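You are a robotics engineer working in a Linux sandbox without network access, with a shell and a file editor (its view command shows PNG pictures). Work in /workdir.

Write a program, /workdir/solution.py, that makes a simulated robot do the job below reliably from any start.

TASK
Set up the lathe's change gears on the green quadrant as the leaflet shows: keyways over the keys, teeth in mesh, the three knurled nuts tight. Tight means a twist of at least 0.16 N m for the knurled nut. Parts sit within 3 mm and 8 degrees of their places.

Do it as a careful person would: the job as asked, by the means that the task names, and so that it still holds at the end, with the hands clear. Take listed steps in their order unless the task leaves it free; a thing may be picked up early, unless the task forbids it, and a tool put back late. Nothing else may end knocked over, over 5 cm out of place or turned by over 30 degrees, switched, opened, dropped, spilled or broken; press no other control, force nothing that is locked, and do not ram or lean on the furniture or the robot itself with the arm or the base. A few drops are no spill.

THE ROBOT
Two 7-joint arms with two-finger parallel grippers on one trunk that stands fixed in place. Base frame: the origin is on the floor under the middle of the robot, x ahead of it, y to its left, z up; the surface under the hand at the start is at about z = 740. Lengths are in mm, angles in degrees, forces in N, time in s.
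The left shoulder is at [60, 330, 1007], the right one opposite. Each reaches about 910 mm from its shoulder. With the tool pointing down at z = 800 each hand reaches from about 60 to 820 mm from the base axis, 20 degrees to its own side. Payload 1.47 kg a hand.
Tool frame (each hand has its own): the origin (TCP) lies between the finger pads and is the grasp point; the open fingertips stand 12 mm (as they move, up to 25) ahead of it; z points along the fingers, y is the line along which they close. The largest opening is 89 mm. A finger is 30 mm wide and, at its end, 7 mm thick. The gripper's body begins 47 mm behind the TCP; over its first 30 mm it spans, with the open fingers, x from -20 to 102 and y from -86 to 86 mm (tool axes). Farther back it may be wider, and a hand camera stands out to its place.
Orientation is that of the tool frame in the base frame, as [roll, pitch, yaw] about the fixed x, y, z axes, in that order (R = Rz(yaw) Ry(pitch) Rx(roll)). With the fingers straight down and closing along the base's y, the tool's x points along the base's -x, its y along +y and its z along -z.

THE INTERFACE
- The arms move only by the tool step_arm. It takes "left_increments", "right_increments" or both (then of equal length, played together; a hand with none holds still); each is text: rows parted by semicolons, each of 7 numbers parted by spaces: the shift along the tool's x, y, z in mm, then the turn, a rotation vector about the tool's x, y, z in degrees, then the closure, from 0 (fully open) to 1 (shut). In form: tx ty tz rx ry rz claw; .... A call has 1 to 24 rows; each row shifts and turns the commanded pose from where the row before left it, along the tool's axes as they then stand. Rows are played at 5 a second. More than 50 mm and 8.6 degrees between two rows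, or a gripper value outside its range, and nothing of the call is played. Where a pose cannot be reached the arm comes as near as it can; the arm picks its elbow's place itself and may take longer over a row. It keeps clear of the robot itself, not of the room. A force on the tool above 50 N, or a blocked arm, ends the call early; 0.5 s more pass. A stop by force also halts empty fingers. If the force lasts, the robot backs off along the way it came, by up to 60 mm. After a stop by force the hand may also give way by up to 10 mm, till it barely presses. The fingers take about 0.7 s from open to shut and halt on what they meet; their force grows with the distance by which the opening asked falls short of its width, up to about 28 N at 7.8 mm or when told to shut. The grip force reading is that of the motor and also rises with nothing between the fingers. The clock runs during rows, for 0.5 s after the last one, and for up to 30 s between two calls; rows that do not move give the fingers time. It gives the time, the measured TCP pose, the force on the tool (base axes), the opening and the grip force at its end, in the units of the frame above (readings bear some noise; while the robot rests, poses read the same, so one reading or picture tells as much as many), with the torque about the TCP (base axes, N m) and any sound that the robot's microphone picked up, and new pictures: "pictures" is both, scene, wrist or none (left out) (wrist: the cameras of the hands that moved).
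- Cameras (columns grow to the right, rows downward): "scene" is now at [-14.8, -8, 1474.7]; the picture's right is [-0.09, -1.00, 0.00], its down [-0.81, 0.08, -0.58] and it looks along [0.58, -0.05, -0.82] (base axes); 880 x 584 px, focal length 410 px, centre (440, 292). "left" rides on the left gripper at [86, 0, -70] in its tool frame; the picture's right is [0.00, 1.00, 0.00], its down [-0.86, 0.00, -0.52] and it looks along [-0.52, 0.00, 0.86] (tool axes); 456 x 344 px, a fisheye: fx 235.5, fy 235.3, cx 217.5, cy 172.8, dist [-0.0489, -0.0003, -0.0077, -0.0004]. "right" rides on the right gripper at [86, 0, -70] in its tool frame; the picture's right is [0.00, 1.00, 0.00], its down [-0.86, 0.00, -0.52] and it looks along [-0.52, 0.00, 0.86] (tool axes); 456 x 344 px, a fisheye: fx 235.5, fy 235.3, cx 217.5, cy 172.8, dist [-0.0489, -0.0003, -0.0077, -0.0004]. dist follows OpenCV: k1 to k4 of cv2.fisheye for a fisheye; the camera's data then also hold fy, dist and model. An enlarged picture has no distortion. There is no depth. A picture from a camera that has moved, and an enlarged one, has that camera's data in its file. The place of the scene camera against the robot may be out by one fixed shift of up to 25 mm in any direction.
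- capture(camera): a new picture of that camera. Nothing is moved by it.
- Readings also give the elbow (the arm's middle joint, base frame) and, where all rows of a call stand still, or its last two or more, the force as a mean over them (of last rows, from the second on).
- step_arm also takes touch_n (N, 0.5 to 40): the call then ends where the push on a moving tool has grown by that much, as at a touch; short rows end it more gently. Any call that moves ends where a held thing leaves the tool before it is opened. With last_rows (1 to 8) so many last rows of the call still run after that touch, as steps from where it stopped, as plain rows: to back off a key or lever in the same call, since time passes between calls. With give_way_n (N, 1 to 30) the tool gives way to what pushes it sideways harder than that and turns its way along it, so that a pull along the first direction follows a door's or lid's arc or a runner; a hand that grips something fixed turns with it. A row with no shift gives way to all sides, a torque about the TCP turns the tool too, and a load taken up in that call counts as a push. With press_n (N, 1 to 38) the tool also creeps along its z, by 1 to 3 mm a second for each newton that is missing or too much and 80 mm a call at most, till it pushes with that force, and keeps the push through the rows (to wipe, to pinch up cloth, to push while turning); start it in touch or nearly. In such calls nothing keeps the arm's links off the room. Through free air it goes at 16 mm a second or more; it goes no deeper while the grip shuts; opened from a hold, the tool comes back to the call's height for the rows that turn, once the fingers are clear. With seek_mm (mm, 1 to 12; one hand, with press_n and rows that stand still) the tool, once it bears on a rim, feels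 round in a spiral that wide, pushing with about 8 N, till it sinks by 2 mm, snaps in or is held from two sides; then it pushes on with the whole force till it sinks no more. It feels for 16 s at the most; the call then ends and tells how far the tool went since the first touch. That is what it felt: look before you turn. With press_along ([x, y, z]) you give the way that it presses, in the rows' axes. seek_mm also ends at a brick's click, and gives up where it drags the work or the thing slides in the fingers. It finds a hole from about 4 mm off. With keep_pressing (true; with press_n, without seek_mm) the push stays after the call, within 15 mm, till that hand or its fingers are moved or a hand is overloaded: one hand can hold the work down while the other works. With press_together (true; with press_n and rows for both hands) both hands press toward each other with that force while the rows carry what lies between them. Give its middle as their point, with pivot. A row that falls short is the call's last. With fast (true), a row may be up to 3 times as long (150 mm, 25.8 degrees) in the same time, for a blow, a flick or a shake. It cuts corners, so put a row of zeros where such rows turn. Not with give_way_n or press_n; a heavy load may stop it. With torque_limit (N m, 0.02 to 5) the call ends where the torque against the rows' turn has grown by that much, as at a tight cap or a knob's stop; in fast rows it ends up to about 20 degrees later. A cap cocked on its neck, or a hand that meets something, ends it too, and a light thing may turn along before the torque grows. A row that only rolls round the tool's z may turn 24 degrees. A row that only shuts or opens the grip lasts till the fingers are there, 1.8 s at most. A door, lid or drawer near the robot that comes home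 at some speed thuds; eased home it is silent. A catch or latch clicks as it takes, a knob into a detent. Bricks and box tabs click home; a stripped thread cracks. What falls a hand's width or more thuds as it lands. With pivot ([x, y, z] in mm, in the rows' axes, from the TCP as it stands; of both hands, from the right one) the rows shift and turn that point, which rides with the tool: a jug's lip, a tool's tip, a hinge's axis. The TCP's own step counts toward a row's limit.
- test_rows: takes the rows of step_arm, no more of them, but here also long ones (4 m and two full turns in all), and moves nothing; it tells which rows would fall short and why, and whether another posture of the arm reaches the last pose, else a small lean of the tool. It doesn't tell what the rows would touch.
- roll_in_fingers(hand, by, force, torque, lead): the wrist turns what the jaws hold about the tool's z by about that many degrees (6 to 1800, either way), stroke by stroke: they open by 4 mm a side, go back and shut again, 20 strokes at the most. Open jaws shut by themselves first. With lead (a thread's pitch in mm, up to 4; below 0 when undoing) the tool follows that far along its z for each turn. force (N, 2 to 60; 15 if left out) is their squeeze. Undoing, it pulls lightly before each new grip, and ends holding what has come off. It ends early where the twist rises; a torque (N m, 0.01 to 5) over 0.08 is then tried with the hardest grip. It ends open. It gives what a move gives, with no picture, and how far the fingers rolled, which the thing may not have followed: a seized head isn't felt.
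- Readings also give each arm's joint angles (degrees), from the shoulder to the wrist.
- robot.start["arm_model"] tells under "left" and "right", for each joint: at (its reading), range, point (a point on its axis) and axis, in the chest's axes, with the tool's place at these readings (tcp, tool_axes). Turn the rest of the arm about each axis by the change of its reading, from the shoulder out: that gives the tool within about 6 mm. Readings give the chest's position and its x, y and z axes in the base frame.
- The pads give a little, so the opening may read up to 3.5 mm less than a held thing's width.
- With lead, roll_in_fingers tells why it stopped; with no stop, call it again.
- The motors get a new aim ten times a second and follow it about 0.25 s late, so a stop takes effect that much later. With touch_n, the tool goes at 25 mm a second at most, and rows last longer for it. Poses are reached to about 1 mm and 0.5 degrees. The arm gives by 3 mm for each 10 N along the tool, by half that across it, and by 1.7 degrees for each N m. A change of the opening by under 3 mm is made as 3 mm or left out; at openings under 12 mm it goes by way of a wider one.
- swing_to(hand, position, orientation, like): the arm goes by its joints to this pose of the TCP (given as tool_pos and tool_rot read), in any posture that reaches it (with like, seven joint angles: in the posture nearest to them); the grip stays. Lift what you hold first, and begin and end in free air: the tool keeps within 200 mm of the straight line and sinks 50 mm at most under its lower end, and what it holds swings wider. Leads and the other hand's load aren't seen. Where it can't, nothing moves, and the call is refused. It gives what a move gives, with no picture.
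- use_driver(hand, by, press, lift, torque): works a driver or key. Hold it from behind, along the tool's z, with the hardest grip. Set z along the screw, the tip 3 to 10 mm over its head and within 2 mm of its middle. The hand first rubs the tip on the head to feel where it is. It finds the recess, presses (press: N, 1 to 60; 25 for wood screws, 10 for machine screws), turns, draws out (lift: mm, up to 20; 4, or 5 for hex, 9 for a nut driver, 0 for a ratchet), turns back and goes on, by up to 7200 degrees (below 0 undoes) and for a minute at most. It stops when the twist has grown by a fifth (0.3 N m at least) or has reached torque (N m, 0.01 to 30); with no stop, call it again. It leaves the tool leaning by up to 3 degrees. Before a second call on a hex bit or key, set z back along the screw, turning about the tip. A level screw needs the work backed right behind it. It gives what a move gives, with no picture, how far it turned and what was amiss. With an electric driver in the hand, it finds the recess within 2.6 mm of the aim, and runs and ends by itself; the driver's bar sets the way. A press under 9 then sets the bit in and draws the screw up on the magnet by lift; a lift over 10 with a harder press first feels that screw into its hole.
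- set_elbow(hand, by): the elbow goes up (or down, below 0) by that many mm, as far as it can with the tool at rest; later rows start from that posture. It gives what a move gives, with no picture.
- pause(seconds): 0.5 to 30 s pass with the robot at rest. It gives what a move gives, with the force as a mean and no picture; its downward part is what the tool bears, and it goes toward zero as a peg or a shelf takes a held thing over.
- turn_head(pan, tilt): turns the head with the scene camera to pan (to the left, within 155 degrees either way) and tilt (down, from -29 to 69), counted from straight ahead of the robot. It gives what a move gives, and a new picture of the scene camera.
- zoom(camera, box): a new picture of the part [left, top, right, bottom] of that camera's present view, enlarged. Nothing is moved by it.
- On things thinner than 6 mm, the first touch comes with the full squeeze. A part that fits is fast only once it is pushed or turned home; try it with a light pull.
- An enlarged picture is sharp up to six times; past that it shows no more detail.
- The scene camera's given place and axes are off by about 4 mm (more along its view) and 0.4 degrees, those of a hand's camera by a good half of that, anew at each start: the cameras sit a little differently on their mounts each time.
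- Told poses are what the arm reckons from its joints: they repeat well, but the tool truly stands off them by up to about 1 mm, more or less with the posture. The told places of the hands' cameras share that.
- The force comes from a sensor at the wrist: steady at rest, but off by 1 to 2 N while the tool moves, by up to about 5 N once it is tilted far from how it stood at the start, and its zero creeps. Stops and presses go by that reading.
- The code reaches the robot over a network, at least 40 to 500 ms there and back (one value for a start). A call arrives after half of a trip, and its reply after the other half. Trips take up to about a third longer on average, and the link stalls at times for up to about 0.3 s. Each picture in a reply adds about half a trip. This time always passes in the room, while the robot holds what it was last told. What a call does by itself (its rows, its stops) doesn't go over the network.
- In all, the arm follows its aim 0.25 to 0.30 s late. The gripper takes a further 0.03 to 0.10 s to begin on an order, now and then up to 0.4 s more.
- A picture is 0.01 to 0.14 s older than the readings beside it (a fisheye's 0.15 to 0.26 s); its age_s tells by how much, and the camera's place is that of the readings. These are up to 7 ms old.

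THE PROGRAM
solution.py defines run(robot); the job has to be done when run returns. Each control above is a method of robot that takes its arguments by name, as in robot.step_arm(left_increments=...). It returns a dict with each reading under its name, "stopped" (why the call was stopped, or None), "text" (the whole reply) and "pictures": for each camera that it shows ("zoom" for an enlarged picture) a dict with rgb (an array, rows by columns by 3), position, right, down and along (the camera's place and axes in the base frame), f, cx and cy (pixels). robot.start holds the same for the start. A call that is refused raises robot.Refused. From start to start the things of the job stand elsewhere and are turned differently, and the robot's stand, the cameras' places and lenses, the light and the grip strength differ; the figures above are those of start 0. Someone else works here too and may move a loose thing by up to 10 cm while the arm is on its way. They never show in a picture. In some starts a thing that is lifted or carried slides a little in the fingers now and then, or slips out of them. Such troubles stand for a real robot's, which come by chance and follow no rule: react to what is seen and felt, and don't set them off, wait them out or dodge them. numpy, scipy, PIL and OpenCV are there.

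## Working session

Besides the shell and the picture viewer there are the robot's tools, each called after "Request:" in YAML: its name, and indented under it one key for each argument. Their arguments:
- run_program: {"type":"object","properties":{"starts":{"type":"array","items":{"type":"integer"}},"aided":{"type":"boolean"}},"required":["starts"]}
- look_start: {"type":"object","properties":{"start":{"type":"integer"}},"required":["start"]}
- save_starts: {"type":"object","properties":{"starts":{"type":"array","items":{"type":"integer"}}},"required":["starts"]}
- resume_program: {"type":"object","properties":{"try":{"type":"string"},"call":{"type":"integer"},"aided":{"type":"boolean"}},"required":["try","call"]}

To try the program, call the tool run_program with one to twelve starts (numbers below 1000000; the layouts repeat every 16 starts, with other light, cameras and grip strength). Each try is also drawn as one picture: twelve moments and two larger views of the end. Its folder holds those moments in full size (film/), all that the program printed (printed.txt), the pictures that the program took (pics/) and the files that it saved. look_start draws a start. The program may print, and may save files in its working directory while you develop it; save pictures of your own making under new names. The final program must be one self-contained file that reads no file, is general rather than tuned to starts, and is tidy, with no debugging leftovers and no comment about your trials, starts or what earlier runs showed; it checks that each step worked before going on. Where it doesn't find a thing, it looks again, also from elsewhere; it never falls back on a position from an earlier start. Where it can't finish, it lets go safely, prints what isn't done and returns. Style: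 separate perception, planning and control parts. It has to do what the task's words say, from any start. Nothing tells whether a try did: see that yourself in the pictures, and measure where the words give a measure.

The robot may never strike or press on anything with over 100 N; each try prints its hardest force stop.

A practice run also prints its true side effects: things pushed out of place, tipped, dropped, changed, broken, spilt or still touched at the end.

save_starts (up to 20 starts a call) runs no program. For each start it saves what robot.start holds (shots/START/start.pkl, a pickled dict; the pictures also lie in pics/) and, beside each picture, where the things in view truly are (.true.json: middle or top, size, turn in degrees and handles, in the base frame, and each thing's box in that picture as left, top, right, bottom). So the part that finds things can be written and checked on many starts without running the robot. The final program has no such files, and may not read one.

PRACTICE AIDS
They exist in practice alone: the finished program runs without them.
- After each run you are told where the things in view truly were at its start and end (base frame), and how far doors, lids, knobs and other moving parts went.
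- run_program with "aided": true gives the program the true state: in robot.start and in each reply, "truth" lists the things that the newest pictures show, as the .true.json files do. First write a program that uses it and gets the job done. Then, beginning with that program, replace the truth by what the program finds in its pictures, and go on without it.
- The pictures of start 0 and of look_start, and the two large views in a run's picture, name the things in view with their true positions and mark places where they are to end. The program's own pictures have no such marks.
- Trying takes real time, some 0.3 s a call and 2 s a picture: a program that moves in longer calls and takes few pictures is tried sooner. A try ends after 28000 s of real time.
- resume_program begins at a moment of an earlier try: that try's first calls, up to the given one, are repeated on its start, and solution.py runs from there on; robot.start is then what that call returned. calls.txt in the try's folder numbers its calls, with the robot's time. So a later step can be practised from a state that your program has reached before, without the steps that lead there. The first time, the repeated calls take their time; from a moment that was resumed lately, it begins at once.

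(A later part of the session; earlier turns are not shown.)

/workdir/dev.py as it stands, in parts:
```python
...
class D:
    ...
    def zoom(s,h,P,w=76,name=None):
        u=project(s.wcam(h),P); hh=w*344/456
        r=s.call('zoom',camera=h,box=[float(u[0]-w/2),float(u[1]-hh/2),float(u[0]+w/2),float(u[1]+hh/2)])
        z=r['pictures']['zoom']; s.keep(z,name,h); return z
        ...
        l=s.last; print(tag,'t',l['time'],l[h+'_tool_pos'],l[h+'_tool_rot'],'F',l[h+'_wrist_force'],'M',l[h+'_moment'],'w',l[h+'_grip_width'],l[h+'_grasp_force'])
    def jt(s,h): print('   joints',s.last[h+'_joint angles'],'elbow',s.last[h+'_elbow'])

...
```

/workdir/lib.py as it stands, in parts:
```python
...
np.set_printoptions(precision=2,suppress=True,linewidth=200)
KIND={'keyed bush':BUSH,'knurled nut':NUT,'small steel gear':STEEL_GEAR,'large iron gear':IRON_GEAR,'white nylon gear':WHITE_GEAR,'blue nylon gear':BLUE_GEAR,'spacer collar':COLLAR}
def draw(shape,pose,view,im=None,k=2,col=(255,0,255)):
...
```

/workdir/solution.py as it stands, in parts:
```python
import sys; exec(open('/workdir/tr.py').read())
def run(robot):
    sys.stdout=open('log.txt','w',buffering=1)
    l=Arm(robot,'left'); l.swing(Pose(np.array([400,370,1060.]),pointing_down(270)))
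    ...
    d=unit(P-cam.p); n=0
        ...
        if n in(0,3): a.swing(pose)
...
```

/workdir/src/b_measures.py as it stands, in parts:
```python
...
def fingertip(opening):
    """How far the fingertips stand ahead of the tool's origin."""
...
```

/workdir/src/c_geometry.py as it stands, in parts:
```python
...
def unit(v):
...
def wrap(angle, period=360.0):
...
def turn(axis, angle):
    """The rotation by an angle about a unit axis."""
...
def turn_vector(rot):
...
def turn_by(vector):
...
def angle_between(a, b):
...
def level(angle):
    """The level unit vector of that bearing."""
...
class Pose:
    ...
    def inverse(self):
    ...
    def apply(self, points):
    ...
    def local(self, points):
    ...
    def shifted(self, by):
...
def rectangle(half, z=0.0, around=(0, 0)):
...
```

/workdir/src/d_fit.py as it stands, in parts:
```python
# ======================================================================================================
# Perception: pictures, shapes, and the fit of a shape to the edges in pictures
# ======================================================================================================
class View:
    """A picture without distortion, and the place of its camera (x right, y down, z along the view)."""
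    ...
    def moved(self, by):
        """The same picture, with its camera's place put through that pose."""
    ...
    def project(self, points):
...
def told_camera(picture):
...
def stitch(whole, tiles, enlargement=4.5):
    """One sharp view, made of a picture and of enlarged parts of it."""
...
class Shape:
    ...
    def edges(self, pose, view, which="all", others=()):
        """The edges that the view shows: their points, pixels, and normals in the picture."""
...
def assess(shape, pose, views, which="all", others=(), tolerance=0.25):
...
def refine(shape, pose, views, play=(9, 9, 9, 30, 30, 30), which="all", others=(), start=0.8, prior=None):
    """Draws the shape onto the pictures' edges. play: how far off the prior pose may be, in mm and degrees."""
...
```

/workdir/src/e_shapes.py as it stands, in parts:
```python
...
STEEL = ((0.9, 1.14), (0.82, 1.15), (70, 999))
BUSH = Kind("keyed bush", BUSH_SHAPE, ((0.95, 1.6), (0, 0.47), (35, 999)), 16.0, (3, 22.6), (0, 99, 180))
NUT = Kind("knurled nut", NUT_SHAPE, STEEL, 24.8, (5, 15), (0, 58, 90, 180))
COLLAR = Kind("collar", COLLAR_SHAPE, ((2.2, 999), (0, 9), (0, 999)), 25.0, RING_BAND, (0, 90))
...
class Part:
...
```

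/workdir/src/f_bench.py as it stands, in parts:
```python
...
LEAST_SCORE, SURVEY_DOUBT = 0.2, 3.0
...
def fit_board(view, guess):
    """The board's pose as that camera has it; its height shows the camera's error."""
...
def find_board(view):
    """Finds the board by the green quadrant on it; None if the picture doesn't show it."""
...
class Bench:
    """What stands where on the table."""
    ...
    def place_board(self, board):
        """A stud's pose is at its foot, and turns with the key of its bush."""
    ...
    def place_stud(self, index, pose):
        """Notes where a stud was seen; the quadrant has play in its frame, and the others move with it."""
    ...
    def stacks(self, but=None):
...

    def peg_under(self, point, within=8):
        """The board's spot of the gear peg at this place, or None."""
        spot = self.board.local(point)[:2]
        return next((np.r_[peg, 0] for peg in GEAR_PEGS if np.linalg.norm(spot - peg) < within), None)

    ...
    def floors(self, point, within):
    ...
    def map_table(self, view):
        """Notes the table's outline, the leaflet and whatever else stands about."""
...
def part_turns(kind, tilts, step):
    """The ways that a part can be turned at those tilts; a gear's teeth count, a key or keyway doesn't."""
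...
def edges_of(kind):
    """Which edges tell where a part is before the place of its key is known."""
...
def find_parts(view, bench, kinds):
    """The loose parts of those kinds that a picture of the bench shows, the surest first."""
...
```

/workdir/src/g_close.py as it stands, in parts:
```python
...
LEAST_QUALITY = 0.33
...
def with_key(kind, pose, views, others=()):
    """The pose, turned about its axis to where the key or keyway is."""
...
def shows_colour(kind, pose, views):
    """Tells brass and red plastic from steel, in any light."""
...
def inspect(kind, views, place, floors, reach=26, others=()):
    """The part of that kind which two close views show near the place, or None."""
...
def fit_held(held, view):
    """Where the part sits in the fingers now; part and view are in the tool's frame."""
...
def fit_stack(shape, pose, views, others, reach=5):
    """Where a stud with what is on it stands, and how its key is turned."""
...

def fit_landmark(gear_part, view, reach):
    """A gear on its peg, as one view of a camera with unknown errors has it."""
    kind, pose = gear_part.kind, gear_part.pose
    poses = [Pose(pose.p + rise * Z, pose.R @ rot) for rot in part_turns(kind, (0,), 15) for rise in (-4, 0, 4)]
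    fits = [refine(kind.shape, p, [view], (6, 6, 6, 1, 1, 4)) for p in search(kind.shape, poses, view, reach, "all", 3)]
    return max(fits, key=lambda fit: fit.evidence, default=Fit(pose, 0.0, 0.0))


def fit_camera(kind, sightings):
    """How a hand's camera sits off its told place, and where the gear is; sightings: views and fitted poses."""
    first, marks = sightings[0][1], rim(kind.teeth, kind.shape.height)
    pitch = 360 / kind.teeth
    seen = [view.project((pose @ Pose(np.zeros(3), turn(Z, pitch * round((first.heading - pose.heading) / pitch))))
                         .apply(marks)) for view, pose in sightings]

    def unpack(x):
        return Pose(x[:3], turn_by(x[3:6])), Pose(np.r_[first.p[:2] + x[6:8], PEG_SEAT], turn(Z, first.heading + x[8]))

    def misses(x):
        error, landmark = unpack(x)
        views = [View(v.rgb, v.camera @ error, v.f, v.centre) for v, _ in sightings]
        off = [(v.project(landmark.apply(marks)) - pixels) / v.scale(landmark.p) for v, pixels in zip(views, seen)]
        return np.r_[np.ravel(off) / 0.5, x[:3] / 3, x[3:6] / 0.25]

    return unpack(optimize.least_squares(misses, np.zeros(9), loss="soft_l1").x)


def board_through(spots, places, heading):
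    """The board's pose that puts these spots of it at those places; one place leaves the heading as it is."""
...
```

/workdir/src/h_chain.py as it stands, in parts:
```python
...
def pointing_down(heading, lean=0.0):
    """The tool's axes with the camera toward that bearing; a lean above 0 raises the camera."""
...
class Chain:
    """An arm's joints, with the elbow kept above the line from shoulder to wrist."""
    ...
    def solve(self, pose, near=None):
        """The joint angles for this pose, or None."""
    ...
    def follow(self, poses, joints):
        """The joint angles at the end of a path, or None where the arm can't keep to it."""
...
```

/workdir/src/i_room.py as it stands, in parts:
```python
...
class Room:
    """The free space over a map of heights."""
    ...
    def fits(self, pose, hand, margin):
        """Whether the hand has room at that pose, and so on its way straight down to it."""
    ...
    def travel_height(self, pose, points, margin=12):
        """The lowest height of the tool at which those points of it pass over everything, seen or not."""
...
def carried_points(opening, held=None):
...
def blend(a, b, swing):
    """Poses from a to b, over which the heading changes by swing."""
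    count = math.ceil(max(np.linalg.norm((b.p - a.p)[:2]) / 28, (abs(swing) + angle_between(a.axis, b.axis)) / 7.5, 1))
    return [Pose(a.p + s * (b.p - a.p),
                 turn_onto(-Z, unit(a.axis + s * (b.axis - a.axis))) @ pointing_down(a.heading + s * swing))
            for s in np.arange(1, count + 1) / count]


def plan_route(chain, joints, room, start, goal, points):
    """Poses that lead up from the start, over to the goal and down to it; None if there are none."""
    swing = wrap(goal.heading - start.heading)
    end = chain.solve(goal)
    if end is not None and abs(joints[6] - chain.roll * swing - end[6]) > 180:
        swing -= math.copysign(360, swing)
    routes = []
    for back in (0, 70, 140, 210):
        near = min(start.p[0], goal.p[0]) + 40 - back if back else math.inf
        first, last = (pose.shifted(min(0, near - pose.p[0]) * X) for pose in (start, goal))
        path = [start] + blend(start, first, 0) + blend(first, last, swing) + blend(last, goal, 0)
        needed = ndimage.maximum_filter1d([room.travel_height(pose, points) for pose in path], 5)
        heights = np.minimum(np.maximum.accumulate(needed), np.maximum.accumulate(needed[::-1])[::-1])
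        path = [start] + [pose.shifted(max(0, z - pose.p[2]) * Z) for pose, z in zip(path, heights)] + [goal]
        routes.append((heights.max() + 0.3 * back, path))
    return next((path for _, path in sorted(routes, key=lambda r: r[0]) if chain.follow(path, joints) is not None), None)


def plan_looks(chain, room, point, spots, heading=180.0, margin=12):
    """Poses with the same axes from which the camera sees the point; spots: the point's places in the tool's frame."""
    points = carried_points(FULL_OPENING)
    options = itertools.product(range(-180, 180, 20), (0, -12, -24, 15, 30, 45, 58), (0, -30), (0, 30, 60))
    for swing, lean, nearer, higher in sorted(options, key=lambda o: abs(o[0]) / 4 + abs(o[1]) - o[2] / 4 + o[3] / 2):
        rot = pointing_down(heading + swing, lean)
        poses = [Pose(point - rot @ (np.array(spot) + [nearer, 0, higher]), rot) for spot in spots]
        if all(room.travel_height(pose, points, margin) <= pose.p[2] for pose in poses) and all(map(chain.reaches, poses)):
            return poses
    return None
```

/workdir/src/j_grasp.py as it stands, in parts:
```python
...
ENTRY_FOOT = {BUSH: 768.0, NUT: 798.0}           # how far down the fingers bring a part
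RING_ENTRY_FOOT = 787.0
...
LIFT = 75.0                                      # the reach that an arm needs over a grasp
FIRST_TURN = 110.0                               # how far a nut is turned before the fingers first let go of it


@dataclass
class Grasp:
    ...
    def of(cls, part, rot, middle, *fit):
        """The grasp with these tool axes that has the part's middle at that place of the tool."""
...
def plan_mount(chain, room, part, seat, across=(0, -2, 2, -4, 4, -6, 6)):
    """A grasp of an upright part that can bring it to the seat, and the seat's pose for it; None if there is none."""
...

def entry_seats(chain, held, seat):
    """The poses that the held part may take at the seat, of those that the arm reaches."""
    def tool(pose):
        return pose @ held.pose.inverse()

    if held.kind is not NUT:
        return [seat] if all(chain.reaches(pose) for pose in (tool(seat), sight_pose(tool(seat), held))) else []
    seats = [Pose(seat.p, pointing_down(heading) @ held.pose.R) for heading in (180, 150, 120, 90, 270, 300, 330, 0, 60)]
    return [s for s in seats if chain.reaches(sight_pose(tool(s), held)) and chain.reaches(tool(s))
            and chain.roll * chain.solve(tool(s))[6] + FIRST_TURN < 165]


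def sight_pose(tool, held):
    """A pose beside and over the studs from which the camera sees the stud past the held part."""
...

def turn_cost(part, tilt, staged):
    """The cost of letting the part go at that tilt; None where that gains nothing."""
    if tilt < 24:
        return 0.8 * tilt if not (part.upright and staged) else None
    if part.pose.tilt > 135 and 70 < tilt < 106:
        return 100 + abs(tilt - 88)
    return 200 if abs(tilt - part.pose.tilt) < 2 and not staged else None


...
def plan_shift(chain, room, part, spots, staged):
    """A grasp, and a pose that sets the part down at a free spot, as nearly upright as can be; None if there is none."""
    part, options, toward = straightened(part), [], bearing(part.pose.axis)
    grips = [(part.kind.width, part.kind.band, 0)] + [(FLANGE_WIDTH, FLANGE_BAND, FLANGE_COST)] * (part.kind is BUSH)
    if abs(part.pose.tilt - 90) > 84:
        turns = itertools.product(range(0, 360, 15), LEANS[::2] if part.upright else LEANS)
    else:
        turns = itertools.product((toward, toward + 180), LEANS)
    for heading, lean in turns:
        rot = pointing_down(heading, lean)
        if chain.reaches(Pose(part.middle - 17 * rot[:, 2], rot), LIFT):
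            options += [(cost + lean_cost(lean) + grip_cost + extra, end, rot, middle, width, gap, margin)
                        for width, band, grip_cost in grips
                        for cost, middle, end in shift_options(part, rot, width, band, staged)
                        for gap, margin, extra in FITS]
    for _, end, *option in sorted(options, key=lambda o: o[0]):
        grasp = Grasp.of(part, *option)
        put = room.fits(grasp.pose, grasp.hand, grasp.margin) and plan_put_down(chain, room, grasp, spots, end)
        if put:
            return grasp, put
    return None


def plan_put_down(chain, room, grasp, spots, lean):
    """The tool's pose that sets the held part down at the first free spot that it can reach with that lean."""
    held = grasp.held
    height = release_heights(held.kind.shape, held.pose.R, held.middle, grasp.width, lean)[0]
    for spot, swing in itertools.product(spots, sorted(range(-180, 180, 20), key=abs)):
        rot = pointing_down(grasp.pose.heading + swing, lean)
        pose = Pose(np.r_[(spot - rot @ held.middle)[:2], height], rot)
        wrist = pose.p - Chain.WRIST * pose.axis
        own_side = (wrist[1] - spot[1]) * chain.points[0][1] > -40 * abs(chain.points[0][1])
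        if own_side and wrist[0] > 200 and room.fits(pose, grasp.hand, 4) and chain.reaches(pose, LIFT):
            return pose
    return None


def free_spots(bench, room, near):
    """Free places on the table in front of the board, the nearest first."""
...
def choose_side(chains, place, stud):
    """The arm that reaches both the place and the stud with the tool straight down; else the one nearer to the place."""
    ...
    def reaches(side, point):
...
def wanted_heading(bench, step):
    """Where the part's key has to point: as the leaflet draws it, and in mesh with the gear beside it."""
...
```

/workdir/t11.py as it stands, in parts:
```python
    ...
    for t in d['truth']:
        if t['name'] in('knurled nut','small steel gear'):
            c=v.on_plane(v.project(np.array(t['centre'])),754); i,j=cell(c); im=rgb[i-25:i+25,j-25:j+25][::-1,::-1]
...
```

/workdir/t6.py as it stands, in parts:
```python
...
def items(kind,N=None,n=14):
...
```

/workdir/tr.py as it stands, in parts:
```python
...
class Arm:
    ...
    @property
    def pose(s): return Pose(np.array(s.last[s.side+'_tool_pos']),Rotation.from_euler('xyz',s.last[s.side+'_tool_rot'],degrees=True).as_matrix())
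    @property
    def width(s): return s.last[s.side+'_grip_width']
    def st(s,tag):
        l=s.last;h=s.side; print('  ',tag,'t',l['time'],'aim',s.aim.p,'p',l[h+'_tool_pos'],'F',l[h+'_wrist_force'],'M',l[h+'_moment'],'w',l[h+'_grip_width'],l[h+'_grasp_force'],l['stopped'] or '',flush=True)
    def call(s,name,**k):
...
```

```bash
cd /workdir && cat > src/k_arm.py <<'EOF'


# ======================================================================================================
# Control: one arm
# ======================================================================================================

class Setback(Exception):
    """Something didn't go as planned."""


class Arm:
    """An arm with its gripper and camera. Rows count from the commanded pose, which is kept as the aim."""
    MOST_ROWS, STILL = 24, (0,) * 6
    GUARD = 5.0  # the force that ends a move near other things

    def __init__(self, robot, side):
        self.robot, self.side, self.reading = robot, side, robot.start
        self.chain = Chain(robot.start, side)
        self.lens = robot.start["pictures"][side]
        self.mount = self.pose.inverse() @ told_camera(self.lens)
        self.camera_error = Pose(np.zeros(3))
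        self.aim, self.closure = self.pose, 0.0
        self.grasp = None  # while the fingers hold a part
        outward = math.copysign(1, self.chain.points[0][1])
        self.home = Pose(np.array([400, 380 * outward, 1060.0]), pointing_down(-90 * outward))

    def read(self, name):
        return self.reading[f"{self.side}_{name}"]

    @property
    def pose(self):
        rot = Rotation.from_euler("xyz", self.read("tool_rot"), degrees=True).as_matrix()
        return Pose(np.array(self.read("tool_pos"), float), rot)

    @property
    def opening(self):
        return self.read("grip_width")

    @property
    def held(self):
        """The part in the fingers, in the base frame."""
        return self.grasp.held.moved(self.pose)

    def call(self, control, **arguments):
        """Calls one of the robot's controls; gives the reason why it ended early, or None."""
        try:
            self.reading = getattr(self.robot, control)(**arguments)
        except self.robot.Refused as refusal:
            raise Setback(f"the robot refused a move ({refusal})") from refusal
        if self.reading["stopped"]:
            self.aim = self.pose
        return self.reading["stopped"]

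    def play(self, steps, **options):
        for first in range(0, len(steps), self.MOST_ROWS):
            rows = [" ".join(f"{v:.4f}" for v in (*step, self.closure)) for step in steps[first:first + self.MOST_ROWS]]
            stopped = self.call("step_arm", **{f"{self.side}_increments": ";".join(rows)}, **options)
            if stopped:
                return stopped
        return None

    def move(self, *stops, step=30.0, **options):
        """Goes through the poses on straight lines; gives the reason why it ended early, or None."""
        steps, at = [], self.aim
        for stop in stops:
            shift, swing = stop.p - at.p, turn_vector(at.R.T @ stop.R)
            count = math.ceil(max(np.linalg.norm(shift) / step, np.linalg.norm(swing) / 8.3, 1e-3))
            steps += [(*(shift @ at.R @ turn_by(swing * k / count) / count), *(swing / count)) for k in range(count)]
            at = stop
        stopped = self.play(steps + [self.STILL] * 2, **options)
        self.aim = self.aim if stopped else at
        return stopped

    def go(self, *stops, **options):
        """A move that has to arrive."""
        stopped = self.move(*stops, **options)
        if stopped or np.linalg.norm(self.pose.p - self.aim.p) > 4:
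            raise Setback(f"the {self.side} hand didn't get where it was sent ({stopped or 'it fell short'})")

    def swing(self, pose):
        """Goes by the joints to a pose in free air, with the elbow up."""
        joints = self.chain.solve(pose)
        like = {} if joints is None else {"like": joints.tolist()}
        angles = Rotation.from_matrix(pose.R).as_euler("xyz", degrees=True)
        if not self.call("swing_to", hand=self.side, position=pose.p.tolist(), orientation=angles.tolist(), **like):
            self.aim = pose

    def come_over(self, room, goal):
        """Goes over everything to the point from which the way to the goal is straight down."""
        points = carried_points(self.opening, self.grasp and self.grasp.held)
        route = plan_route(self.chain, np.array(self.read("joint angles")), room, self.aim, goal, points)
        if route is None:
            raise Setback(f"no route was found for the {self.side} hand")
        self.go(*route[1:-1])

    def travel(self, room, goal, guarded=False):
        self.come_over(room, goal)
        if np.linalg.norm(goal.p - self.aim.p) > 0.01:
            self.go(goal, **({"step": 5, "touch_n": self.GUARD} if guarded else {}))

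    def grip(self, opening):
        closure = float(np.clip(1 - opening / FULL_OPENING, 0, 1))
        if closure != self.closure:
            self.closure = closure
            self.play([self.STILL])

    def press(self, force, steps=(STILL,) * 12, **options):
        """Pushes along the fingers with that force, giving way to the sides."""
        stopped = self.play(steps, press_n=force, give_way_n=1, **options)
        self.aim = self.pose
        return stopped

    def ease_off(self):
        for _ in range(3):
            if abs(np.dot(self.read("wrist_force"), self.pose.axis)) > 3:
                self.press(1)

    def withdraw(self, opening, room):
        """Lets go, and lifts the hand straight out from among the things."""
        self.grasp = None
        self.ease_off()
        self.grip(opening)
        height = room.travel_height(self.aim, carried_points(FULL_OPENING))
        self.go(self.aim.shifted(np.clip(height - self.aim.p[2], 5, LIFT) * Z), step=12)
        self.swing(self.pose)

    def look(self, point, span, in_tool=False):
        """An enlarged view of what lies within the span of a point; in the base frame or in the tool's."""
        ray = (self.pose @ self.mount).local(point)
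        angle = math.atan2(math.hypot(*ray[:2]), ray[2])
        lens, size = self.lens, np.array(self.lens["rgb"].shape[1::-1])
        middle = [lens["cx"], lens["cy"]] + lens["f"] * angle * (1 + lens["dist"][0] * angle ** 2) * unit(ray[:2])
        half = size * np.clip(lens["f"] * span / np.linalg.norm(ray) / size[1], 1 / 12, 1 / 2)
        picture = enlarge(self.robot, self.side, np.clip(middle, half, size - half) + [-half, half])
        tool = Pose(np.zeros(3)) if in_tool else told_camera(picture) @ self.mount.inverse()
        fingers = [(tool @ Pose(np.array([0, side * (self.opening / 2 + 7), fingertip(self.opening) - 30])),
                    np.array([FINGER_HALF_WIDTH + 0.5, 6.5, 30.5])) for side in (1, -1)]
        return View.of(picture, tool @ self.mount @ self.camera_error, fingers)


def enlarge(robot, camera, corners):
    return robot.zoom(camera=camera, box=np.ravel(corners).tolist())["pictures"]["zoom"]
EOF
cat > src/l_job.py <<'EOF'


# ======================================================================================================
# Control: the job
# ======================================================================================================

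HEAD_POSES = ((-3, 52), (25, 50), (-30, 50), (0, 36))
STEREO = ((30, -60, 80), (30, 60, 80))  # where a thing lies in the tool's frame for two close views of it
OVERVIEW = ((20, 0, 150),)
ATTEMPTS = 8


class Job:
    def __init__(self, robot):
        self.robot = robot
        self.arms = {side: Arm(robot, side) for side in ("left", "right")}
        self.bench = self.board_as_seen = None
        self.ruled_out = []  # sightings that a close look didn't bear out

    def work(self):
        for arm in self.arms.values():
            arm.swing(arm.home)
        self.find_bench()
        self.calibrate()
        self.survey()
        for step in STEPS:
            self.do(step)
        self.check_train()

    def do(self, step):
        for attempt in range(ATTEMPTS):
            try:
                stud = self.bench.studs[step.stud].p
                if attempt and self.find_on_stud(self.take_arm(stud, stud), step):
                    return self.finish(self.take_arm(stud, stud), step)
                return self.finish(self.bring(step), step)
            except Setback as setback:
                print(f"{step}: {setback}")
                self.survey()
        raise Setback(f"the {step} failed {ATTEMPTS} times")

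    # ---- the arms

    def room(self, without=None):
        return Room(self.bench.heights(without))

    def take_arm(self, place, stud):
        """The arm for work between these two places; the other goes out of its way."""
        side = choose_side({side: arm.chain for side, arm in self.arms.items()}, place, stud)
        self.park(*(arm for arm in self.arms.values() if arm.side != side))
        return self.arms[side]

    def park(self, *arms):
        for arm in arms:
            if arm.grasp:
                self.set_aside(arm)
            if np.linalg.norm(arm.aim.p - arm.home.p) > 5:
                arm.withdraw(max(arm.opening + 4, FULL_OPENING * (1 - arm.closure)), self.room())
                arm.grip(FULL_OPENING)
                arm.travel(self.room(), arm.home)
                arm.swing(arm.home)

    def look_at(self, arm, point, span, spots=STEREO, heading=180.0, margin=12):
        """Views of a point with that arm's camera, one for each spot."""
        room, views = self.room(), []
        poses = plan_looks(arm.chain, room, point, spots, heading, margin)
        if poses is None:
            raise Setback("no place was found to look from")
        for pose in sorted(poses, key=lambda pose: np.linalg.norm(pose.p - arm.aim.p)):
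            arm.travel(room, pose)
            views.append(arm.look(point, span))
        return views

    # ---- finding things

    def find_bench(self):
        for pan, tilt in HEAD_POSES:
            self.board_as_seen = find_board(View.of(self.robot.turn_head(pan=pan, tilt=tilt)["pictures"]["scene"]))
            if self.board_as_seen:
                self.bench = Bench(Pose(np.r_[self.board_as_seen.p[:2], BOARD_TOP], turn(Z, self.board_as_seen.heading)))
                return
        raise Setback("the board with the quadrant isn't in sight")

    def photograph(self, wide=False):
        """A sharp view of the bench from the head, with the arms out of the way."""
        self.park(*self.arms.values())
        whole, tiles = View.of(self.robot.capture(camera="scene")["pictures"]["scene"]), []
        for spot in itertools.product((-100, 120, 340)[:3 if wide else 2], (0, -240, 240, -480, 480)[:5 if wide else 3]):
            corners = whole.project(self.board_as_seen.apply(rectangle((130, 140), 0, spot)))
            corners = np.clip([corners.min(0), corners.max(0)], 0, whole.rgb.shape[1::-1])
            if np.all(corners[1] - corners[0] > 30):
                tiles.append(View.of(enlarge(self.robot, "scene", corners)))
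        view = stitch(whole, tiles)
        self.board_as_seen = fit_board(view, self.board_as_seen).pose
        return view

    def study(self, view):
        """Notes the table and the loose parts; the board's known place takes out the head camera's error."""
        view = view.moved(self.bench.board @ self.board_as_seen.inverse())
        self.bench.map_table(view)
        self.bench.loose = []
        self.note(view)

    def note(self, view):
        """Adds the parts in the view, of each kind as many as are still missing."""
        missing = [step.kind for step in STEPS if step not in self.bench.done]
        for part in self.bench.loose:
            missing.remove(part.kind)
        for part in find_parts(view, self.bench, list(dict.fromkeys(missing))):
            known = [other for other in self.ruled_out if other.kind is part.kind] + self.bench.loose
            if part.kind in missing and all(np.linalg.norm(part.middle - other.middle) > 10 for other in known):
                missing.remove(part.kind)
                self.bench.loose.append(part)

    def survey(self, wide=False):
        self.study(self.photograph(wide))

    def sweep(self, kind):
        """Looks over the bench with the hands' cameras, which see behind what hides a part from the head."""
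        for y, x in itertools.product((-300, -150, 0, 150, 300), (-100, 30, 160)):
            place = self.bench.board.apply((x, y, 0))
            if not self.bench.parts(kind):
                self.note(*self.look_at(self.take_arm(place, place), place, 100, OVERVIEW))

    def calibrate(self):
        """Finds how each hand's camera sits, and where the board truly is, by the outer gears on their pegs."""
        bench, view, spots, places = self.bench, self.photograph(), [], []
        for arm in self.arms.values():
            self.park(*(other for other in self.arms.values() if other is not arm))
            self.study(view)
            gears = [part for part in bench.loose if part.kind.teeth and bench.peg_under(part.middle) is not None]
            for part in sorted(gears, key=lambda part: np.linalg.norm(part.middle - arm.home.p)):
                spot, place = bench.peg_under(part.middle), self.calibrate_on(arm, part)
                if place is not None:
                    spots, places = spots + [spot], places + [place]
                    bench.place_board(board_through(spots, places, bench.board.heading))
                    break
            else:
                raise Setback(f"no gear could be made out with the {arm.side} camera")

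    def calibrate_on(self, arm, part):
        """Sets the camera's error from views all round a gear; gives the gear's place, or None if they disagree."""
        sightings, reach = [], 36
        for heading, spots in ((180, OVERVIEW), (180, STEREO), (90, [(10, 0, 75)]), (270, [(10, 0, 75)])):
            for view in self.look_at(arm, part.middle, part.kind.shape.radius + reach, spots, heading, 36):
                fit = fit_landmark(part, view, reach)
                if fit.quality < LEAST_QUALITY:
                    return None
                sightings.append((view, fit.pose))
            part, reach = Part(part.kind, Pose(np.r_[fit.pose.p[:2], PEG_SEAT], turn(Z, fit.pose.heading))), 12
        error, landmark, miss = fit_camera(part.kind, sightings)
        if miss > 1.0:
            return None
        arm.camera_error = error
        return landmark.p

    def choose_part(self, step):
        for look in (lambda: None, self.survey, lambda: self.survey(wide=True), lambda: self.sweep(step.kind)):
            look()
            stud = self.bench.studs[step.stud].p
            if self.bench.parts(step.kind):
                return min(self.bench.parts(step.kind), key=lambda part: np.linalg.norm(part.middle - stud))
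        self.ruled_out.clear()
        raise Setback("no such part is in sight")

    def examine(self, arm, sighting):
        """The loose part as two close views show it."""
        bench, kind = self.bench, sighting.kind
        views = self.look_at(arm, sighting.middle, kind.shape.radius + 26)
        part = inspect(kind, views, sighting.middle, bench.floors(sighting.middle, 22), others=bench.stacks())
        if part is None or bench.is_fixture(part):
            self.ruled_out.append(sighting)
            raise Setback("the part isn't where it was seen")
        bench.loose.remove(min(bench.parts(kind), key=lambda other: np.linalg.norm(other.middle - part.middle)))
        bench.loose.append(part)
        return part

    def find_on_stud(self, arm, step):
        """The step's part, if two close views show it on its stud."""
        stud = self.bench.studs[step.stud]
        views = self.look_at(arm, stud.p + 22 * Z, max(step.kind.shape.radius + 6, 24))
        return fit_on_stud(step, stud, views, self.bench.stacks())

    # ---- fetching a part

    def bring(self, step):
        """Fetches a part, sets it upright if need be, and puts it on its stud; gives the arm that did it."""
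        bench, part = self.bench, self.choose_part(step)
        for shifts in range(5):
            seat = entry_seat(bench, step, wanted_heading(bench, step))
            arm = self.take_arm(part.middle, seat.p)
            part = self.examine(arm, part)
            room = self.room(part)
            mount = part.upright and plan_mount(arm.chain, room, part, seat)
            if mount:
                self.pick_up(arm, part, mount[0])
                self.put_on(arm, step, mount[1])
                return arm
            shift = plan_shift(arm.chain, room, part, free_spots(bench, room, part.middle), shifts > 0)
            if shift is None:
                raise Setback("the fingers have no room to take the part")
            self.pick_up(arm, part, shift[0])
            part = self.put_down(arm, shift[1])
        raise Setback("the part won't stand upright")

    def take(self, arm, room, grasp):
        """Closes the fingers on a part."""
        arm.grip(grasp.opening)
        arm.travel(room, grasp.pose, guarded=True)
        arm.grip(0)
        if abs(arm.opening - grasp.width) > 2.5:
            arm.withdraw(max(grasp.opening, arm.opening + 4), room)
            raise Setback("the fingers didn't close on the part")

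    def pick_up(self, arm, part, grasp):
        self.take(arm, self.room(), grasp)
        arm.grasp = grasp
        self.bench.loose.remove(part)
        arm.go(arm.aim.shifted(15 * Z), step=6)
        self.check_held(arm)

    @staticmethod
    def check_held(arm):
        if arm.opening < arm.grasp.width - 7:
            arm.grasp = None
            raise Setback("the part slipped out of the fingers")

    def put_down(self, arm, pose):
        """Sets the held part down with the tool at that pose; gives the part as it is let go."""
        room = self.room()
        arm.come_over(room, pose)
        self.check_held(arm)
        arm.move(pose, step=4, touch_n=3)
        part = arm.held
        self.bench.loose.append(Part(part.kind, part.pose, doubt=SURVEY_DOUBT))
        arm.withdraw(arm.grasp.width + 20, self.room())
        return self.bench.loose[-1]

    def set_aside(self, arm):
        """Sets down on the table whatever the fingers still hold."""
        if arm.opening < 10:
            arm.grasp = None
            return
        room, lean = self.room(), math.degrees(math.asin(arm.pose.R[2, 0]))
        pose = plan_put_down(arm.chain, room, arm.grasp, free_spots(self.bench, room, arm.pose.p), lean, arm.aim)
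        if pose is None:
            raise Setback("no free place was found for the part")
        self.put_down(arm, pose)

    # ---- work at a stud

    def sight(self, arm, step, seat):
        """Measures, from beside the stud, how the part sits in the fingers and where the stud is."""
        bench, held = self.bench, arm.grasp.held
        arm.travel(self.room(), sight_pose(seat @ held.pose.inverse(), held))
        self.check_held(arm)
        fit = fit_held(held, arm.look(arm.held.middle, held.kind.shape.radius + 9, in_tool=True))
        if fit.quality < 0.25 or fit.pose.tilt < 165:
            raise Setback("the part has shifted in the fingers")
        arm.grasp.held = Part(held.kind, fit.pose)
        stud, stack = bench.studs[step.stud], bench.stack(step.stud)
        others = bench.stacks(but=step.stud) + [(held.kind.shape, arm.held.pose)]
        fit = fit_stack(stack, stud, [arm.look(stud.p + 22 * Z, 24)], others)
        if fit.quality < 0.25:
            raise Setback("the stud can't be made out")
        bench.place_stud(step.stud, Pose(fit.pose.p, turn(Z, fit.pose.heading)))

    def put_on(self, arm, step, seat):
        """Lowers the held part onto its stud and lets it go there."""
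        for _ in range(3):
            self.sight(arm, step, seat)
            seat = entry_seat(self.bench, step, self.bench.studs[step.stud].heading if step.kind.is_ring else seat.heading)
            tool = seat @ arm.grasp.held.pose.inverse()
            over = tool.shifted((STUD_TOP + 4 - seat.p[2]) * Z)
            arm.go(over.shifted(10 * Z), over, step=15)
            arm.move(tool.shifted((over.p - arm.pose.p) * [1, 1, 0] - Z), step=3, touch_n=3)
            if arm.held.pose.p[2] > seat.p[2] + 0.7:
                arm.press(7)
            self.check_held(arm)
            if arm.held.pose.p[2] < (STUD_TOP + 1.5 if step.kind is NUT else STUD_TOP - 4):
                if step.kind is NUT:
                    self.start_thread(arm)
                return arm.withdraw(arm.grasp.opening, self.room())
            arm.ease_off()
            arm.go(arm.aim.shifted(15 * Z), step=5)
        raise Setback("the part won't go onto the stud")

    @staticmethod
    def start_thread(arm):
        count = math.ceil(FIRST_TURN / 8)
        arm.press(4, [(0, 0, 0, 0, 0, FIRST_TURN / count)] * count, pivot=arm.grasp.held.middle.tolist())

    def finish(self, arm, step):
        """Looks at the part on its stud and works on it, till it sits as the leaflet shows."""
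        bench, tight = self.bench, False
        for _ in range(7):
            part = self.find_on_stud(arm, step)
            if part is None:
                raise Setback("the part isn't on its stud")
            heading, down = wanted_heading(bench, step), part.pose.p[2] < step.foot + 1.2
            if step.kind is NUT and not (tight and down):
                tight = self.tighten(arm, part)
            elif step.kind is not NUT and abs(wrap(part.pose.heading - heading)) > 3:
                self.turn_key(arm, part, heading)
            elif not down:
                self.press_home(arm, part, step) if step.kind.is_ring else self.turn_key(arm, part, heading)
            else:
                heading = bench.studs[step.stud].heading if step.kind is NUT else part.pose.heading
                bench.place_stud(step.stud, Pose(np.r_[part.pose.p[:2], QUADRANT_TOP], turn(Z, heading)))
                return bench.done.append(step)
        raise Setback("the part won't come to sit right")

    def turn_key(self, arm, part, heading):
        """Takes the part on its stud again and turns it to that heading."""
        room = self.room()
        mount = plan_mount(arm.chain, room, part, Pose(part.pose.p, turn(Z, heading)), across=(0,))
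        if mount is None:
            raise Setback("the fingers have no room to turn the part")
        grasp, seat = mount
        self.take(arm, room, grasp)
        arm.move(seat @ grasp.held.pose.inverse(), torque_limit=0.3)
        arm.press(6)
        arm.withdraw(grasp.opening, room)

    def come_astride(self, arm, part, height, opening):
        """Lowers the fingertips to that height on either side of the part's stud, with the key between them."""
        pose = plan_astride(arm.chain, part.pose.p, self.bench.board.heading, height, opening)
        if pose is None:
            raise Setback("the hand doesn't reach the stud")
        arm.grip(opening)
        arm.come_over(self.room(), pose.shifted(max(0, part.pose.p[2] + part.kind.shape.height + 4 - height) * Z))
        return pose

    def press_home(self, arm, part, step):
        """Pushes a gear or collar down its bush with the fingertips."""
        opening, thickness = 22 if part.kind.teeth else 20, part.kind.shape.height
        pose = self.come_astride(arm, part, part.pose.p[2] + thickness - 3, opening)
        arm.move(pose.shifted((arm.aim.p - arm.pose.p) * [1, 1, 0]), step=3, touch_n=3)
        for force in (20, 30, 38, 38):
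            stopped = arm.press(force)
            if stopped or arm.pose.p[2] - fingertip(opening) - thickness < step.foot + 0.7:
                break
        arm.withdraw(opening + 8, self.room())

    def tighten(self, arm, part):
        """Screws the nut down; tells whether the twist rose to the tightening torque."""
        opening, stopped = NUT.width + 9, None
        pose = self.come_astride(arm, part, NUT_GRIP_HEIGHT, opening)
        for _ in range(12):
            arm.go(Pose(pose.p, pointing_down(arm.aim.heading)), step=5, touch_n=arm.GUARD)
            stopped = arm.call("roll_in_fingers", hand=arm.side, by=360, torque=TIGHTENING_TORQUE, lead=THREAD_PITCH)
            arm.aim, arm.closure = arm.pose, 1 - arm.opening / FULL_OPENING
            if stopped:
                break
        arm.withdraw(max(opening, arm.opening), self.room())
        return "torque" in (stopped or "")

    def check_train(self):
        """Looks at the finished studs once more."""
        bench = self.bench
        for index, stud in enumerate(bench.studs):
            views = self.look_at(self.take_arm(bench.board.p, stud.p), stud.p + 22 * Z, 34)
            fit = fit_stack(bench.stack(index), stud, views, bench.stacks(but=index))
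            off = wrap(fit.pose.heading - bench.board.heading - DRAWN_KEYS[index])
            if fit.quality < LEAST_QUALITY or abs(off) > 8:
                print(f"Not done: the parts on stud {index + 1} don't sit as the leaflet shows.")


def run(robot):
    job = Job(robot)
    try:
        job.work()
    except Setback as setback:
        left = [str(step) for step in STEPS if not job.bench or step not in job.bench.done]
        print(f"Stopped: {setback}. Not done: {', '.join(left) or 'the last check'}.")
    if job.bench:
        job.park(*job.arms.values())
EOF
python3 - <<'EOF'
import re
def sub(f,a,b):
    s=open(f).read(); assert s.count(a)==1,(f,a,s.count(a)); open(f,'w').write(s.replace(a,b))
sub('src/f_bench.py','''    def peg_under(self''','''    def parts(self, kind):
        return [part for part in self.loose if part.kind is kind]

    def is_fixture(self, part):
        """Whether what was taken for a loose part is a stud with its parts, or the quadrant's own washer."""
        places = [stud.p for stud in self.studs] + [self.board.apply(np.r_[WASHER_SPOT, 0])]
        return any(np.linalg.norm((part.middle - place)[:2]) < 7 for place in places)

    def peg_under(self''')
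sub('src/g_close.py','''def fit_landmark(''','''def fit_on_stud(step, stud, views, others):
    """The step's part as it sits on the stud, at whatever height; None if it isn't there."""
    kind, which = step.kind, edges_of(step.kind)
    poses = [Pose(np.r_[stud.p[:2], foot], stud.R @ rot)
             for foot in np.arange(step.foot, STUD_TOP + 1, 1.0) for rot in part_turns(kind, (0,), 15)]
    poses.sort(key=lambda pose: -assess(kind.shape, pose, views, which, others, 0.6).evidence)
    best = max((refine(kind.shape, pose, views, (2, 2, 2, 3, 3, 5), which, others) for pose in poses[:5]),
               key=lambda fit: fit.evidence)
    if best.quality < LEAST_QUALITY or not shows_colour(kind, best.pose, views):
        return None
    return Part(kind, with_key(kind, best.pose, views, others), best.quality)


def fit_landmark(''')
sub('src/g_close.py','''    """How a hand's camera sits off its told place, and where the gear is; sightings: views and fitted poses."""''','''    """How a hand's camera sits off its told place, where the gear is, and by how much the sightings disagree."""''')
sub('src/g_close.py','''    return unpack(optimize.least_squares(misses, np.zeros(9), loss="soft_l1").x)''','''    found = optimize.least_squares(misses, np.zeros(9), loss="soft_l1")
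    return *unpack(found.x), 0.5 * abs(found.fun[:-6]).max()''')
sub('src/j_grasp.py','''def entry_seats(''','''def entry_seat(bench, step, heading):
    """The pose to which the fingers bring the step's part; a ring goes on a little toward the key."""
    place = bench.studs[step.stud].p + step.kind.is_ring * 0.6 * level(heading)
    return Pose(np.r_[place[:2], ENTRY_FOOT.get(step.kind, RING_ENTRY_FOOT)], turn(Z, heading))


def entry_seats(''')
sub('src/j_grasp.py','''def turn_cost(''','''def plan_astride(chain, stud, key_heading, height, opening):
    """The tool's pose with the fingertips at that height on either side of a stud, and the key between them."""
    poses = [Pose(np.r_[stud[:2], height + fingertip(opening)], pointing_down(key_heading + swing))
             for swing in (0, -15, 15, -30, 30, 180, 160, -160)]
    return next((pose for pose in poses if chain.reaches(pose, LIFT)), None)


def turn_cost(''')
sub('src/j_grasp.py','''before the fingers first let go of it
''','''before the fingers first let go of it
NUT_GRIP_HEIGHT = 801.0                          # of the fingertips: on the knurl, their backs over the next nut
''')
sub('src/j_grasp.py','''def plan_put_down(chain, room, grasp, spots, lean):
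    """The tool's pose that sets the held part down at the first free spot that it can reach with that lean."""
    held = grasp.held
''','''def plan_put_down(chain, room, grasp, spots, lean, start):
    """The tool's pose that sets the held part down with that lean, at the first free spot that a route leads to."""
    held, points = grasp.held, carried_points(grasp.width, grasp.held)
''')
sub('src/j_grasp.py','''        rot = pointing_down(grasp.pose.heading + swing, lean)
''','''        rot = pointing_down(start.heading + swing, lean)
''')
sub('src/j_grasp.py','''        if own_side and wrist[0] > 200 and room.fits(pose, grasp.hand, 4) and chain.reaches(pose, LIFT):
''','''        if (own_side and wrist[0] > 200 and room.fits(pose, grasp.hand, 4) and chain.reaches(pose, LIFT)
                and plan_route(chain, chain.solve(start), room, start, pose, points)):
''')
sub('src/j_grasp.py','plan_put_down(chain, room, grasp, spots, end)','plan_put_down(chain, room, grasp, spots, end, grasp.pose)')
s=open('src/i_room.py').read(); a=s.index('    routes = []\n'); b=s.index('def plan_looks')
s=s[:a]+'''    routes = []
    for straighten, back in itertools.product((False, True), (0, 70, 140, 210)):
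        near = min(start.p[0], goal.p[0]) + 40 - back if back else math.inf
        first, last = (Pose(pose.p + min(0, near - pose.p[0]) * X, pointing_down(pose.heading) if straighten else pose.R)
                       for pose in (start, goal))
        path = [start] + blend(start, first, 0) + blend(first, last, swing) + blend(last, goal, 0)
        needed = ndimage.maximum_filter1d([room.travel_height(pose, points) for pose in path], 5)
        heights = np.minimum(np.maximum.accumulate(needed), np.maximum.accumulate(needed[::-1])[::-1])
        path = [start] + [pose.shifted(max(0, z - pose.p[2]) * Z) for pose, z in zip(path, heights)] + [goal]
        routes.append((heights.max() + 0.3 * back + 40 * straighten, path))
    return next((path for _, path in sorted(routes, key=lambda r: r[0]) if chain.follow(path, joints) is not None), None)


'''+s[b:]
open('src/i_room.py','w').write(s)
sub('src/i_room.py','''    count = math.ceil(max(np.linalg.norm((b.p - a.p)[:2]) / 28, (abs(swing) + angle_between(a.axis, b.axis)) / 7.5, 1))
''','''    count = math.ceil(max(np.linalg.norm((b.p - a.p)[:2]) / 28, (abs(swing) + angle_between(a.axis, b.axis)) / 7.5) - 1e-4)
''')
EOF
timeout 550 python3 t16.py '(2,8,9,15)'
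```

```text
2 6s ke L180/12 [l-14/24 w22 m1>6/24 t98] [l-174/57 w16 m4>-174/-24 t18] l6|co L180/12 l-90
8 7s ke [r-173/-9 w16 m4>87/66 t22] r87|ke L180/12 [l105/0 w16 m4>105/0 t0] r82
9 18s ke [r-172/-12 w16 m4>148/63 t23] r148|ke L160/24 [r170/-21 w22 m2>170/-21 t99] [r170/57 w16 m4>170/-24 t17] r-20|kn [r-135/-3 w24 m2>-135/-3 t179] [r75/57 w24 m4>15/-21 t102] [r-165/-6 w24 m4>115/63 t21] r0
15 16s ke L180/12 [l172/-21 w22 m2>-168/-21 t98] [r12/-15 w16 m4>92/63 t21] r92|co L180/12 l-90|kn [r0/0 w24 m4>0/0 t180] [r105/57 w24 m4>165/-21 t102] [r-15/-21 w24 m4>85/57 t12] r0
```

```bash
cd /workdir && cat > hooks.py <<'EOF'


# ---- dev hooks
import sys,pickle,traceback,time as _time
np.set_printoptions(precision=1,suppress=True,linewidth=220)
LOG=None; TRUTH=[]; NPIC=[0]; NCALL=[0]; JOB=[None]
def log(*a): print(*a,file=LOG,flush=True)
NAMES={BUSH:'keyed bush',NUT:'knurled nut',STEEL_GEAR:'small steel gear',IRON_GEAR:'large iron gear',WHITE_GEAR:'white nylon gear',BLUE_GEAR:'blue nylon gear',COLLAR:'spacer collar'}
def ps(p): return '%s h%.1f t%.1f'%(p.p,p.heading%360,min(p.tilt,180-p.tilt) if p.tilt>150 else p.tilt)
def true_of(kind,m):
    T=[t for t in TRUTH if t['name']==NAMES[kind]]
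    if not T: return ''
    t=min(T,key=lambda t:np.linalg.norm(m-t['centre'])); return ' TRUE d%s h%.0f t%s'%(m-t['centre'],(t['yaw']-90)%360,t.get('tilt'))
def shot(tag,views,items,data=None):
    ims=[]
    for v in views:
        im=cv2.resize(v.rgb,None,fx=1.5,fy=1.5,interpolation=cv2.INTER_CUBIC)
        for shape,pose in items:
            for u in shape.edges(pose,v)[1]: im[tuple(np.clip(np.rint((u[::-1]+.5)*1.5-.5).astype(int),0,np.array(im.shape[:2])-2))]=(255,0,255)
        ims.append(im)
    NPIC[0]+=1; n='f%03d_%s'%(NPIC[0],tag); cv2.imwrite(n+'.jpg',np.hstack(ims)[...,::-1],[1,90])
    pickle.dump(dict(views=[(cv2.imencode('.png',v.rgb)[1],v.camera.p,v.camera.R,v.f,v.centre,[(b.p,b.R,h) for b,h in v.screens]) for v in views],data=data),open(n+'.pkl','wb')); return n
class Spy:
    def __init__(s,r): s.r=r; s.start=r.start; s.Refused=r.Refused
    def __getattr__(s,name):
        def f(**k):
            global TRUTH
            NCALL[0]+=1
            try: r=getattr(s.r,name)(**k)
            except s.r.Refused as e: log('    #%d REFUSED'%NCALL[0],name,e); raise
            if r.get('pictures') and r.get('truth') is not None: TRUTH=r['truth']
            h=k.get('hand') or ('left' if 'left_increments' in k else 'right' if 'right_increments' in k else None)
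            if h:
                o={a:b for a,b in k.items() if a not in('hand','position','orientation','like','pivot') and 'increm' not in a}; rows=k.get(h+'_increments','')
                R=Rotation.from_euler('xyz',r[h+'_tool_rot'],degrees=True).as_matrix(); q=r[h+'_joint angles']
                log('    #%d %.0f %s %s%s'%(NCALL[0],r['time'],h[0],name if not rows else '%dr'%(rows.count(';')+1),o or ''),ps(Pose(np.array(r[h+'_tool_pos']),R)),'F',r[h+'_wrist_force'],'Mz',r[h+'_moment'][2],'w',r[h+'_grip_width'],'j3 %.0f j7 %.0f'%(q[2],q[6]),r.get('fingers rolled',''),r.get('sound',''),(r['stopped'] or '')[:110])
            return r
        return f
def hook(name,after):
    g=globals(); f=g[name]
    def w(*a,**k):
        t=_time.process_time(); r=f(*a,**k); after(r,_time.process_time()-t,*a,**k); return r
    g[name]=w
def pk(p): return (p.p,p.R)
def oth(o): return [(s.height,pk(p)) for s,p in o]
hook('inspect',lambda r,t,kind,views,place,floors,reach=26,others=():log('  inspect %.1fs'%t,kind.name,place,shot('insp',views,[(kind.shape,r.pose)] if r else [],(kind.name,place,floors)),r and '%s q%.2f'%(ps(r.pose),r.score)+true_of(kind,r.middle)))
hook('fit_held',lambda r,t,held,view:log('  held %.1fs'%t,shot('held',[view],[(held.kind.shape,r.pose)],(held.kind.name,pk(held.pose))),r.pose.p-held.pose.p,turn_vector(r.pose.R@held.pose.R.T),'q%.2f'%r.quality))
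hook('fit_stack',lambda r,t,shape,pose,views,others,reach=5:log('  stack %.1fs'%t,shot('stack',views,[(shape,r.pose)],(pk(pose),oth(others))),ps(r.pose),'d',r.pose.p-pose.p,'q%.2f'%r.quality))
hook('fit_on_stud',lambda r,t,step,stud,views,others:log('  on_stud %.1fs'%t,shot('on',views,[(step.kind.shape,r.pose)] if r else [],(STEPS.index(step),pk(stud),oth(others))),r and '%s q%.2f'%(ps(r.pose),r.score)+true_of(step.kind,r.middle)))
hook('fit_landmark',lambda r,t,part,view,reach:log('  landmark %.1fs'%t,shot('mark',[view],[(part.kind.shape,r.pose)],(part.kind.name,pk(part.pose),reach)),ps(r.pose),'q%.2f'%r.quality))
hook('fit_camera',lambda r,t,kind,s:log('  camera',r[0].p,turn_vector(r[0].R)*10,'gear',ps(r[1]),'miss %.2f'%r[2],true_of(kind,r[1].p+5*Z)))
hook('find_parts',lambda r,t,view,bench,kinds:log('  survey %.1fs'%t,'board',ps(bench.board),' | '.join('%s %s t%.0f s%.2f'%(p.kind.name[:9],p.middle.round().astype(int),p.pose.tilt,p.score) for p in r)))
hook('plan_mount',lambda r,t,*a,**k:log('  plan_mount %.1fs'%t,r and (ps(r[0].pose),r[0].held.middle,r[0].gap,r[0].margin)))
hook('plan_shift',lambda r,t,*a,**k:log('  plan_shift %.1fs'%t,r and (ps(r[0].pose),r[0].held.middle,r[0].width,r[0].gap,r[0].margin,ps(r[1]),'tilt %.0f'%r[0].held.moved(r[1]).pose.tilt)))
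_do=Job.do
def do(self,step):
    JOB[0]=self; log('STEP',STEPS.index(step),step,'call',NCALL[0])
    pickle.dump(dict(call=NCALL[0],board=pk(self.bench.board),seen=pk(self.board_as_seen),studs=[pk(s) for s in self.bench.studs],err={h:pk(a.camera_error) for h,a in self.arms.items()}),open('state%d.pkl'%STEPS.index(step),'wb'))
    return _do(self,step)
Job.do=do
_si=Setback.__init__
def si(self,*a): _si(self,*a); log('SETBACK',*a,'<',' '.join(f.name for f in traceback.extract_stack()[-7:-1]))
Setback.__init__=si
_run=run
def run(robot):
    global LOG
    LOG=open('log.txt','w',buffering=1); t=_time.time()
    try: _run(Spy(robot))
    except Exception: log(traceback.format_exc()); print('CRASH',traceback.format_exc()[-300:])
    log('END real %.0fs'%(_time.time()-t))
EOF
cat > build.sh <<'EOF'
#!/bin/bash
cd /workdir; cat src/*.py > solution.py
[ "$1" = final ] || cat hooks.py >> solution.py
python3 -c "import solution" && (python3 -m pyflakes solution.py 2>/dev/null | head); wc -l solution.py
EOF
chmod +x build.sh; ./build.sh
```

```text
1896 solution.py
```

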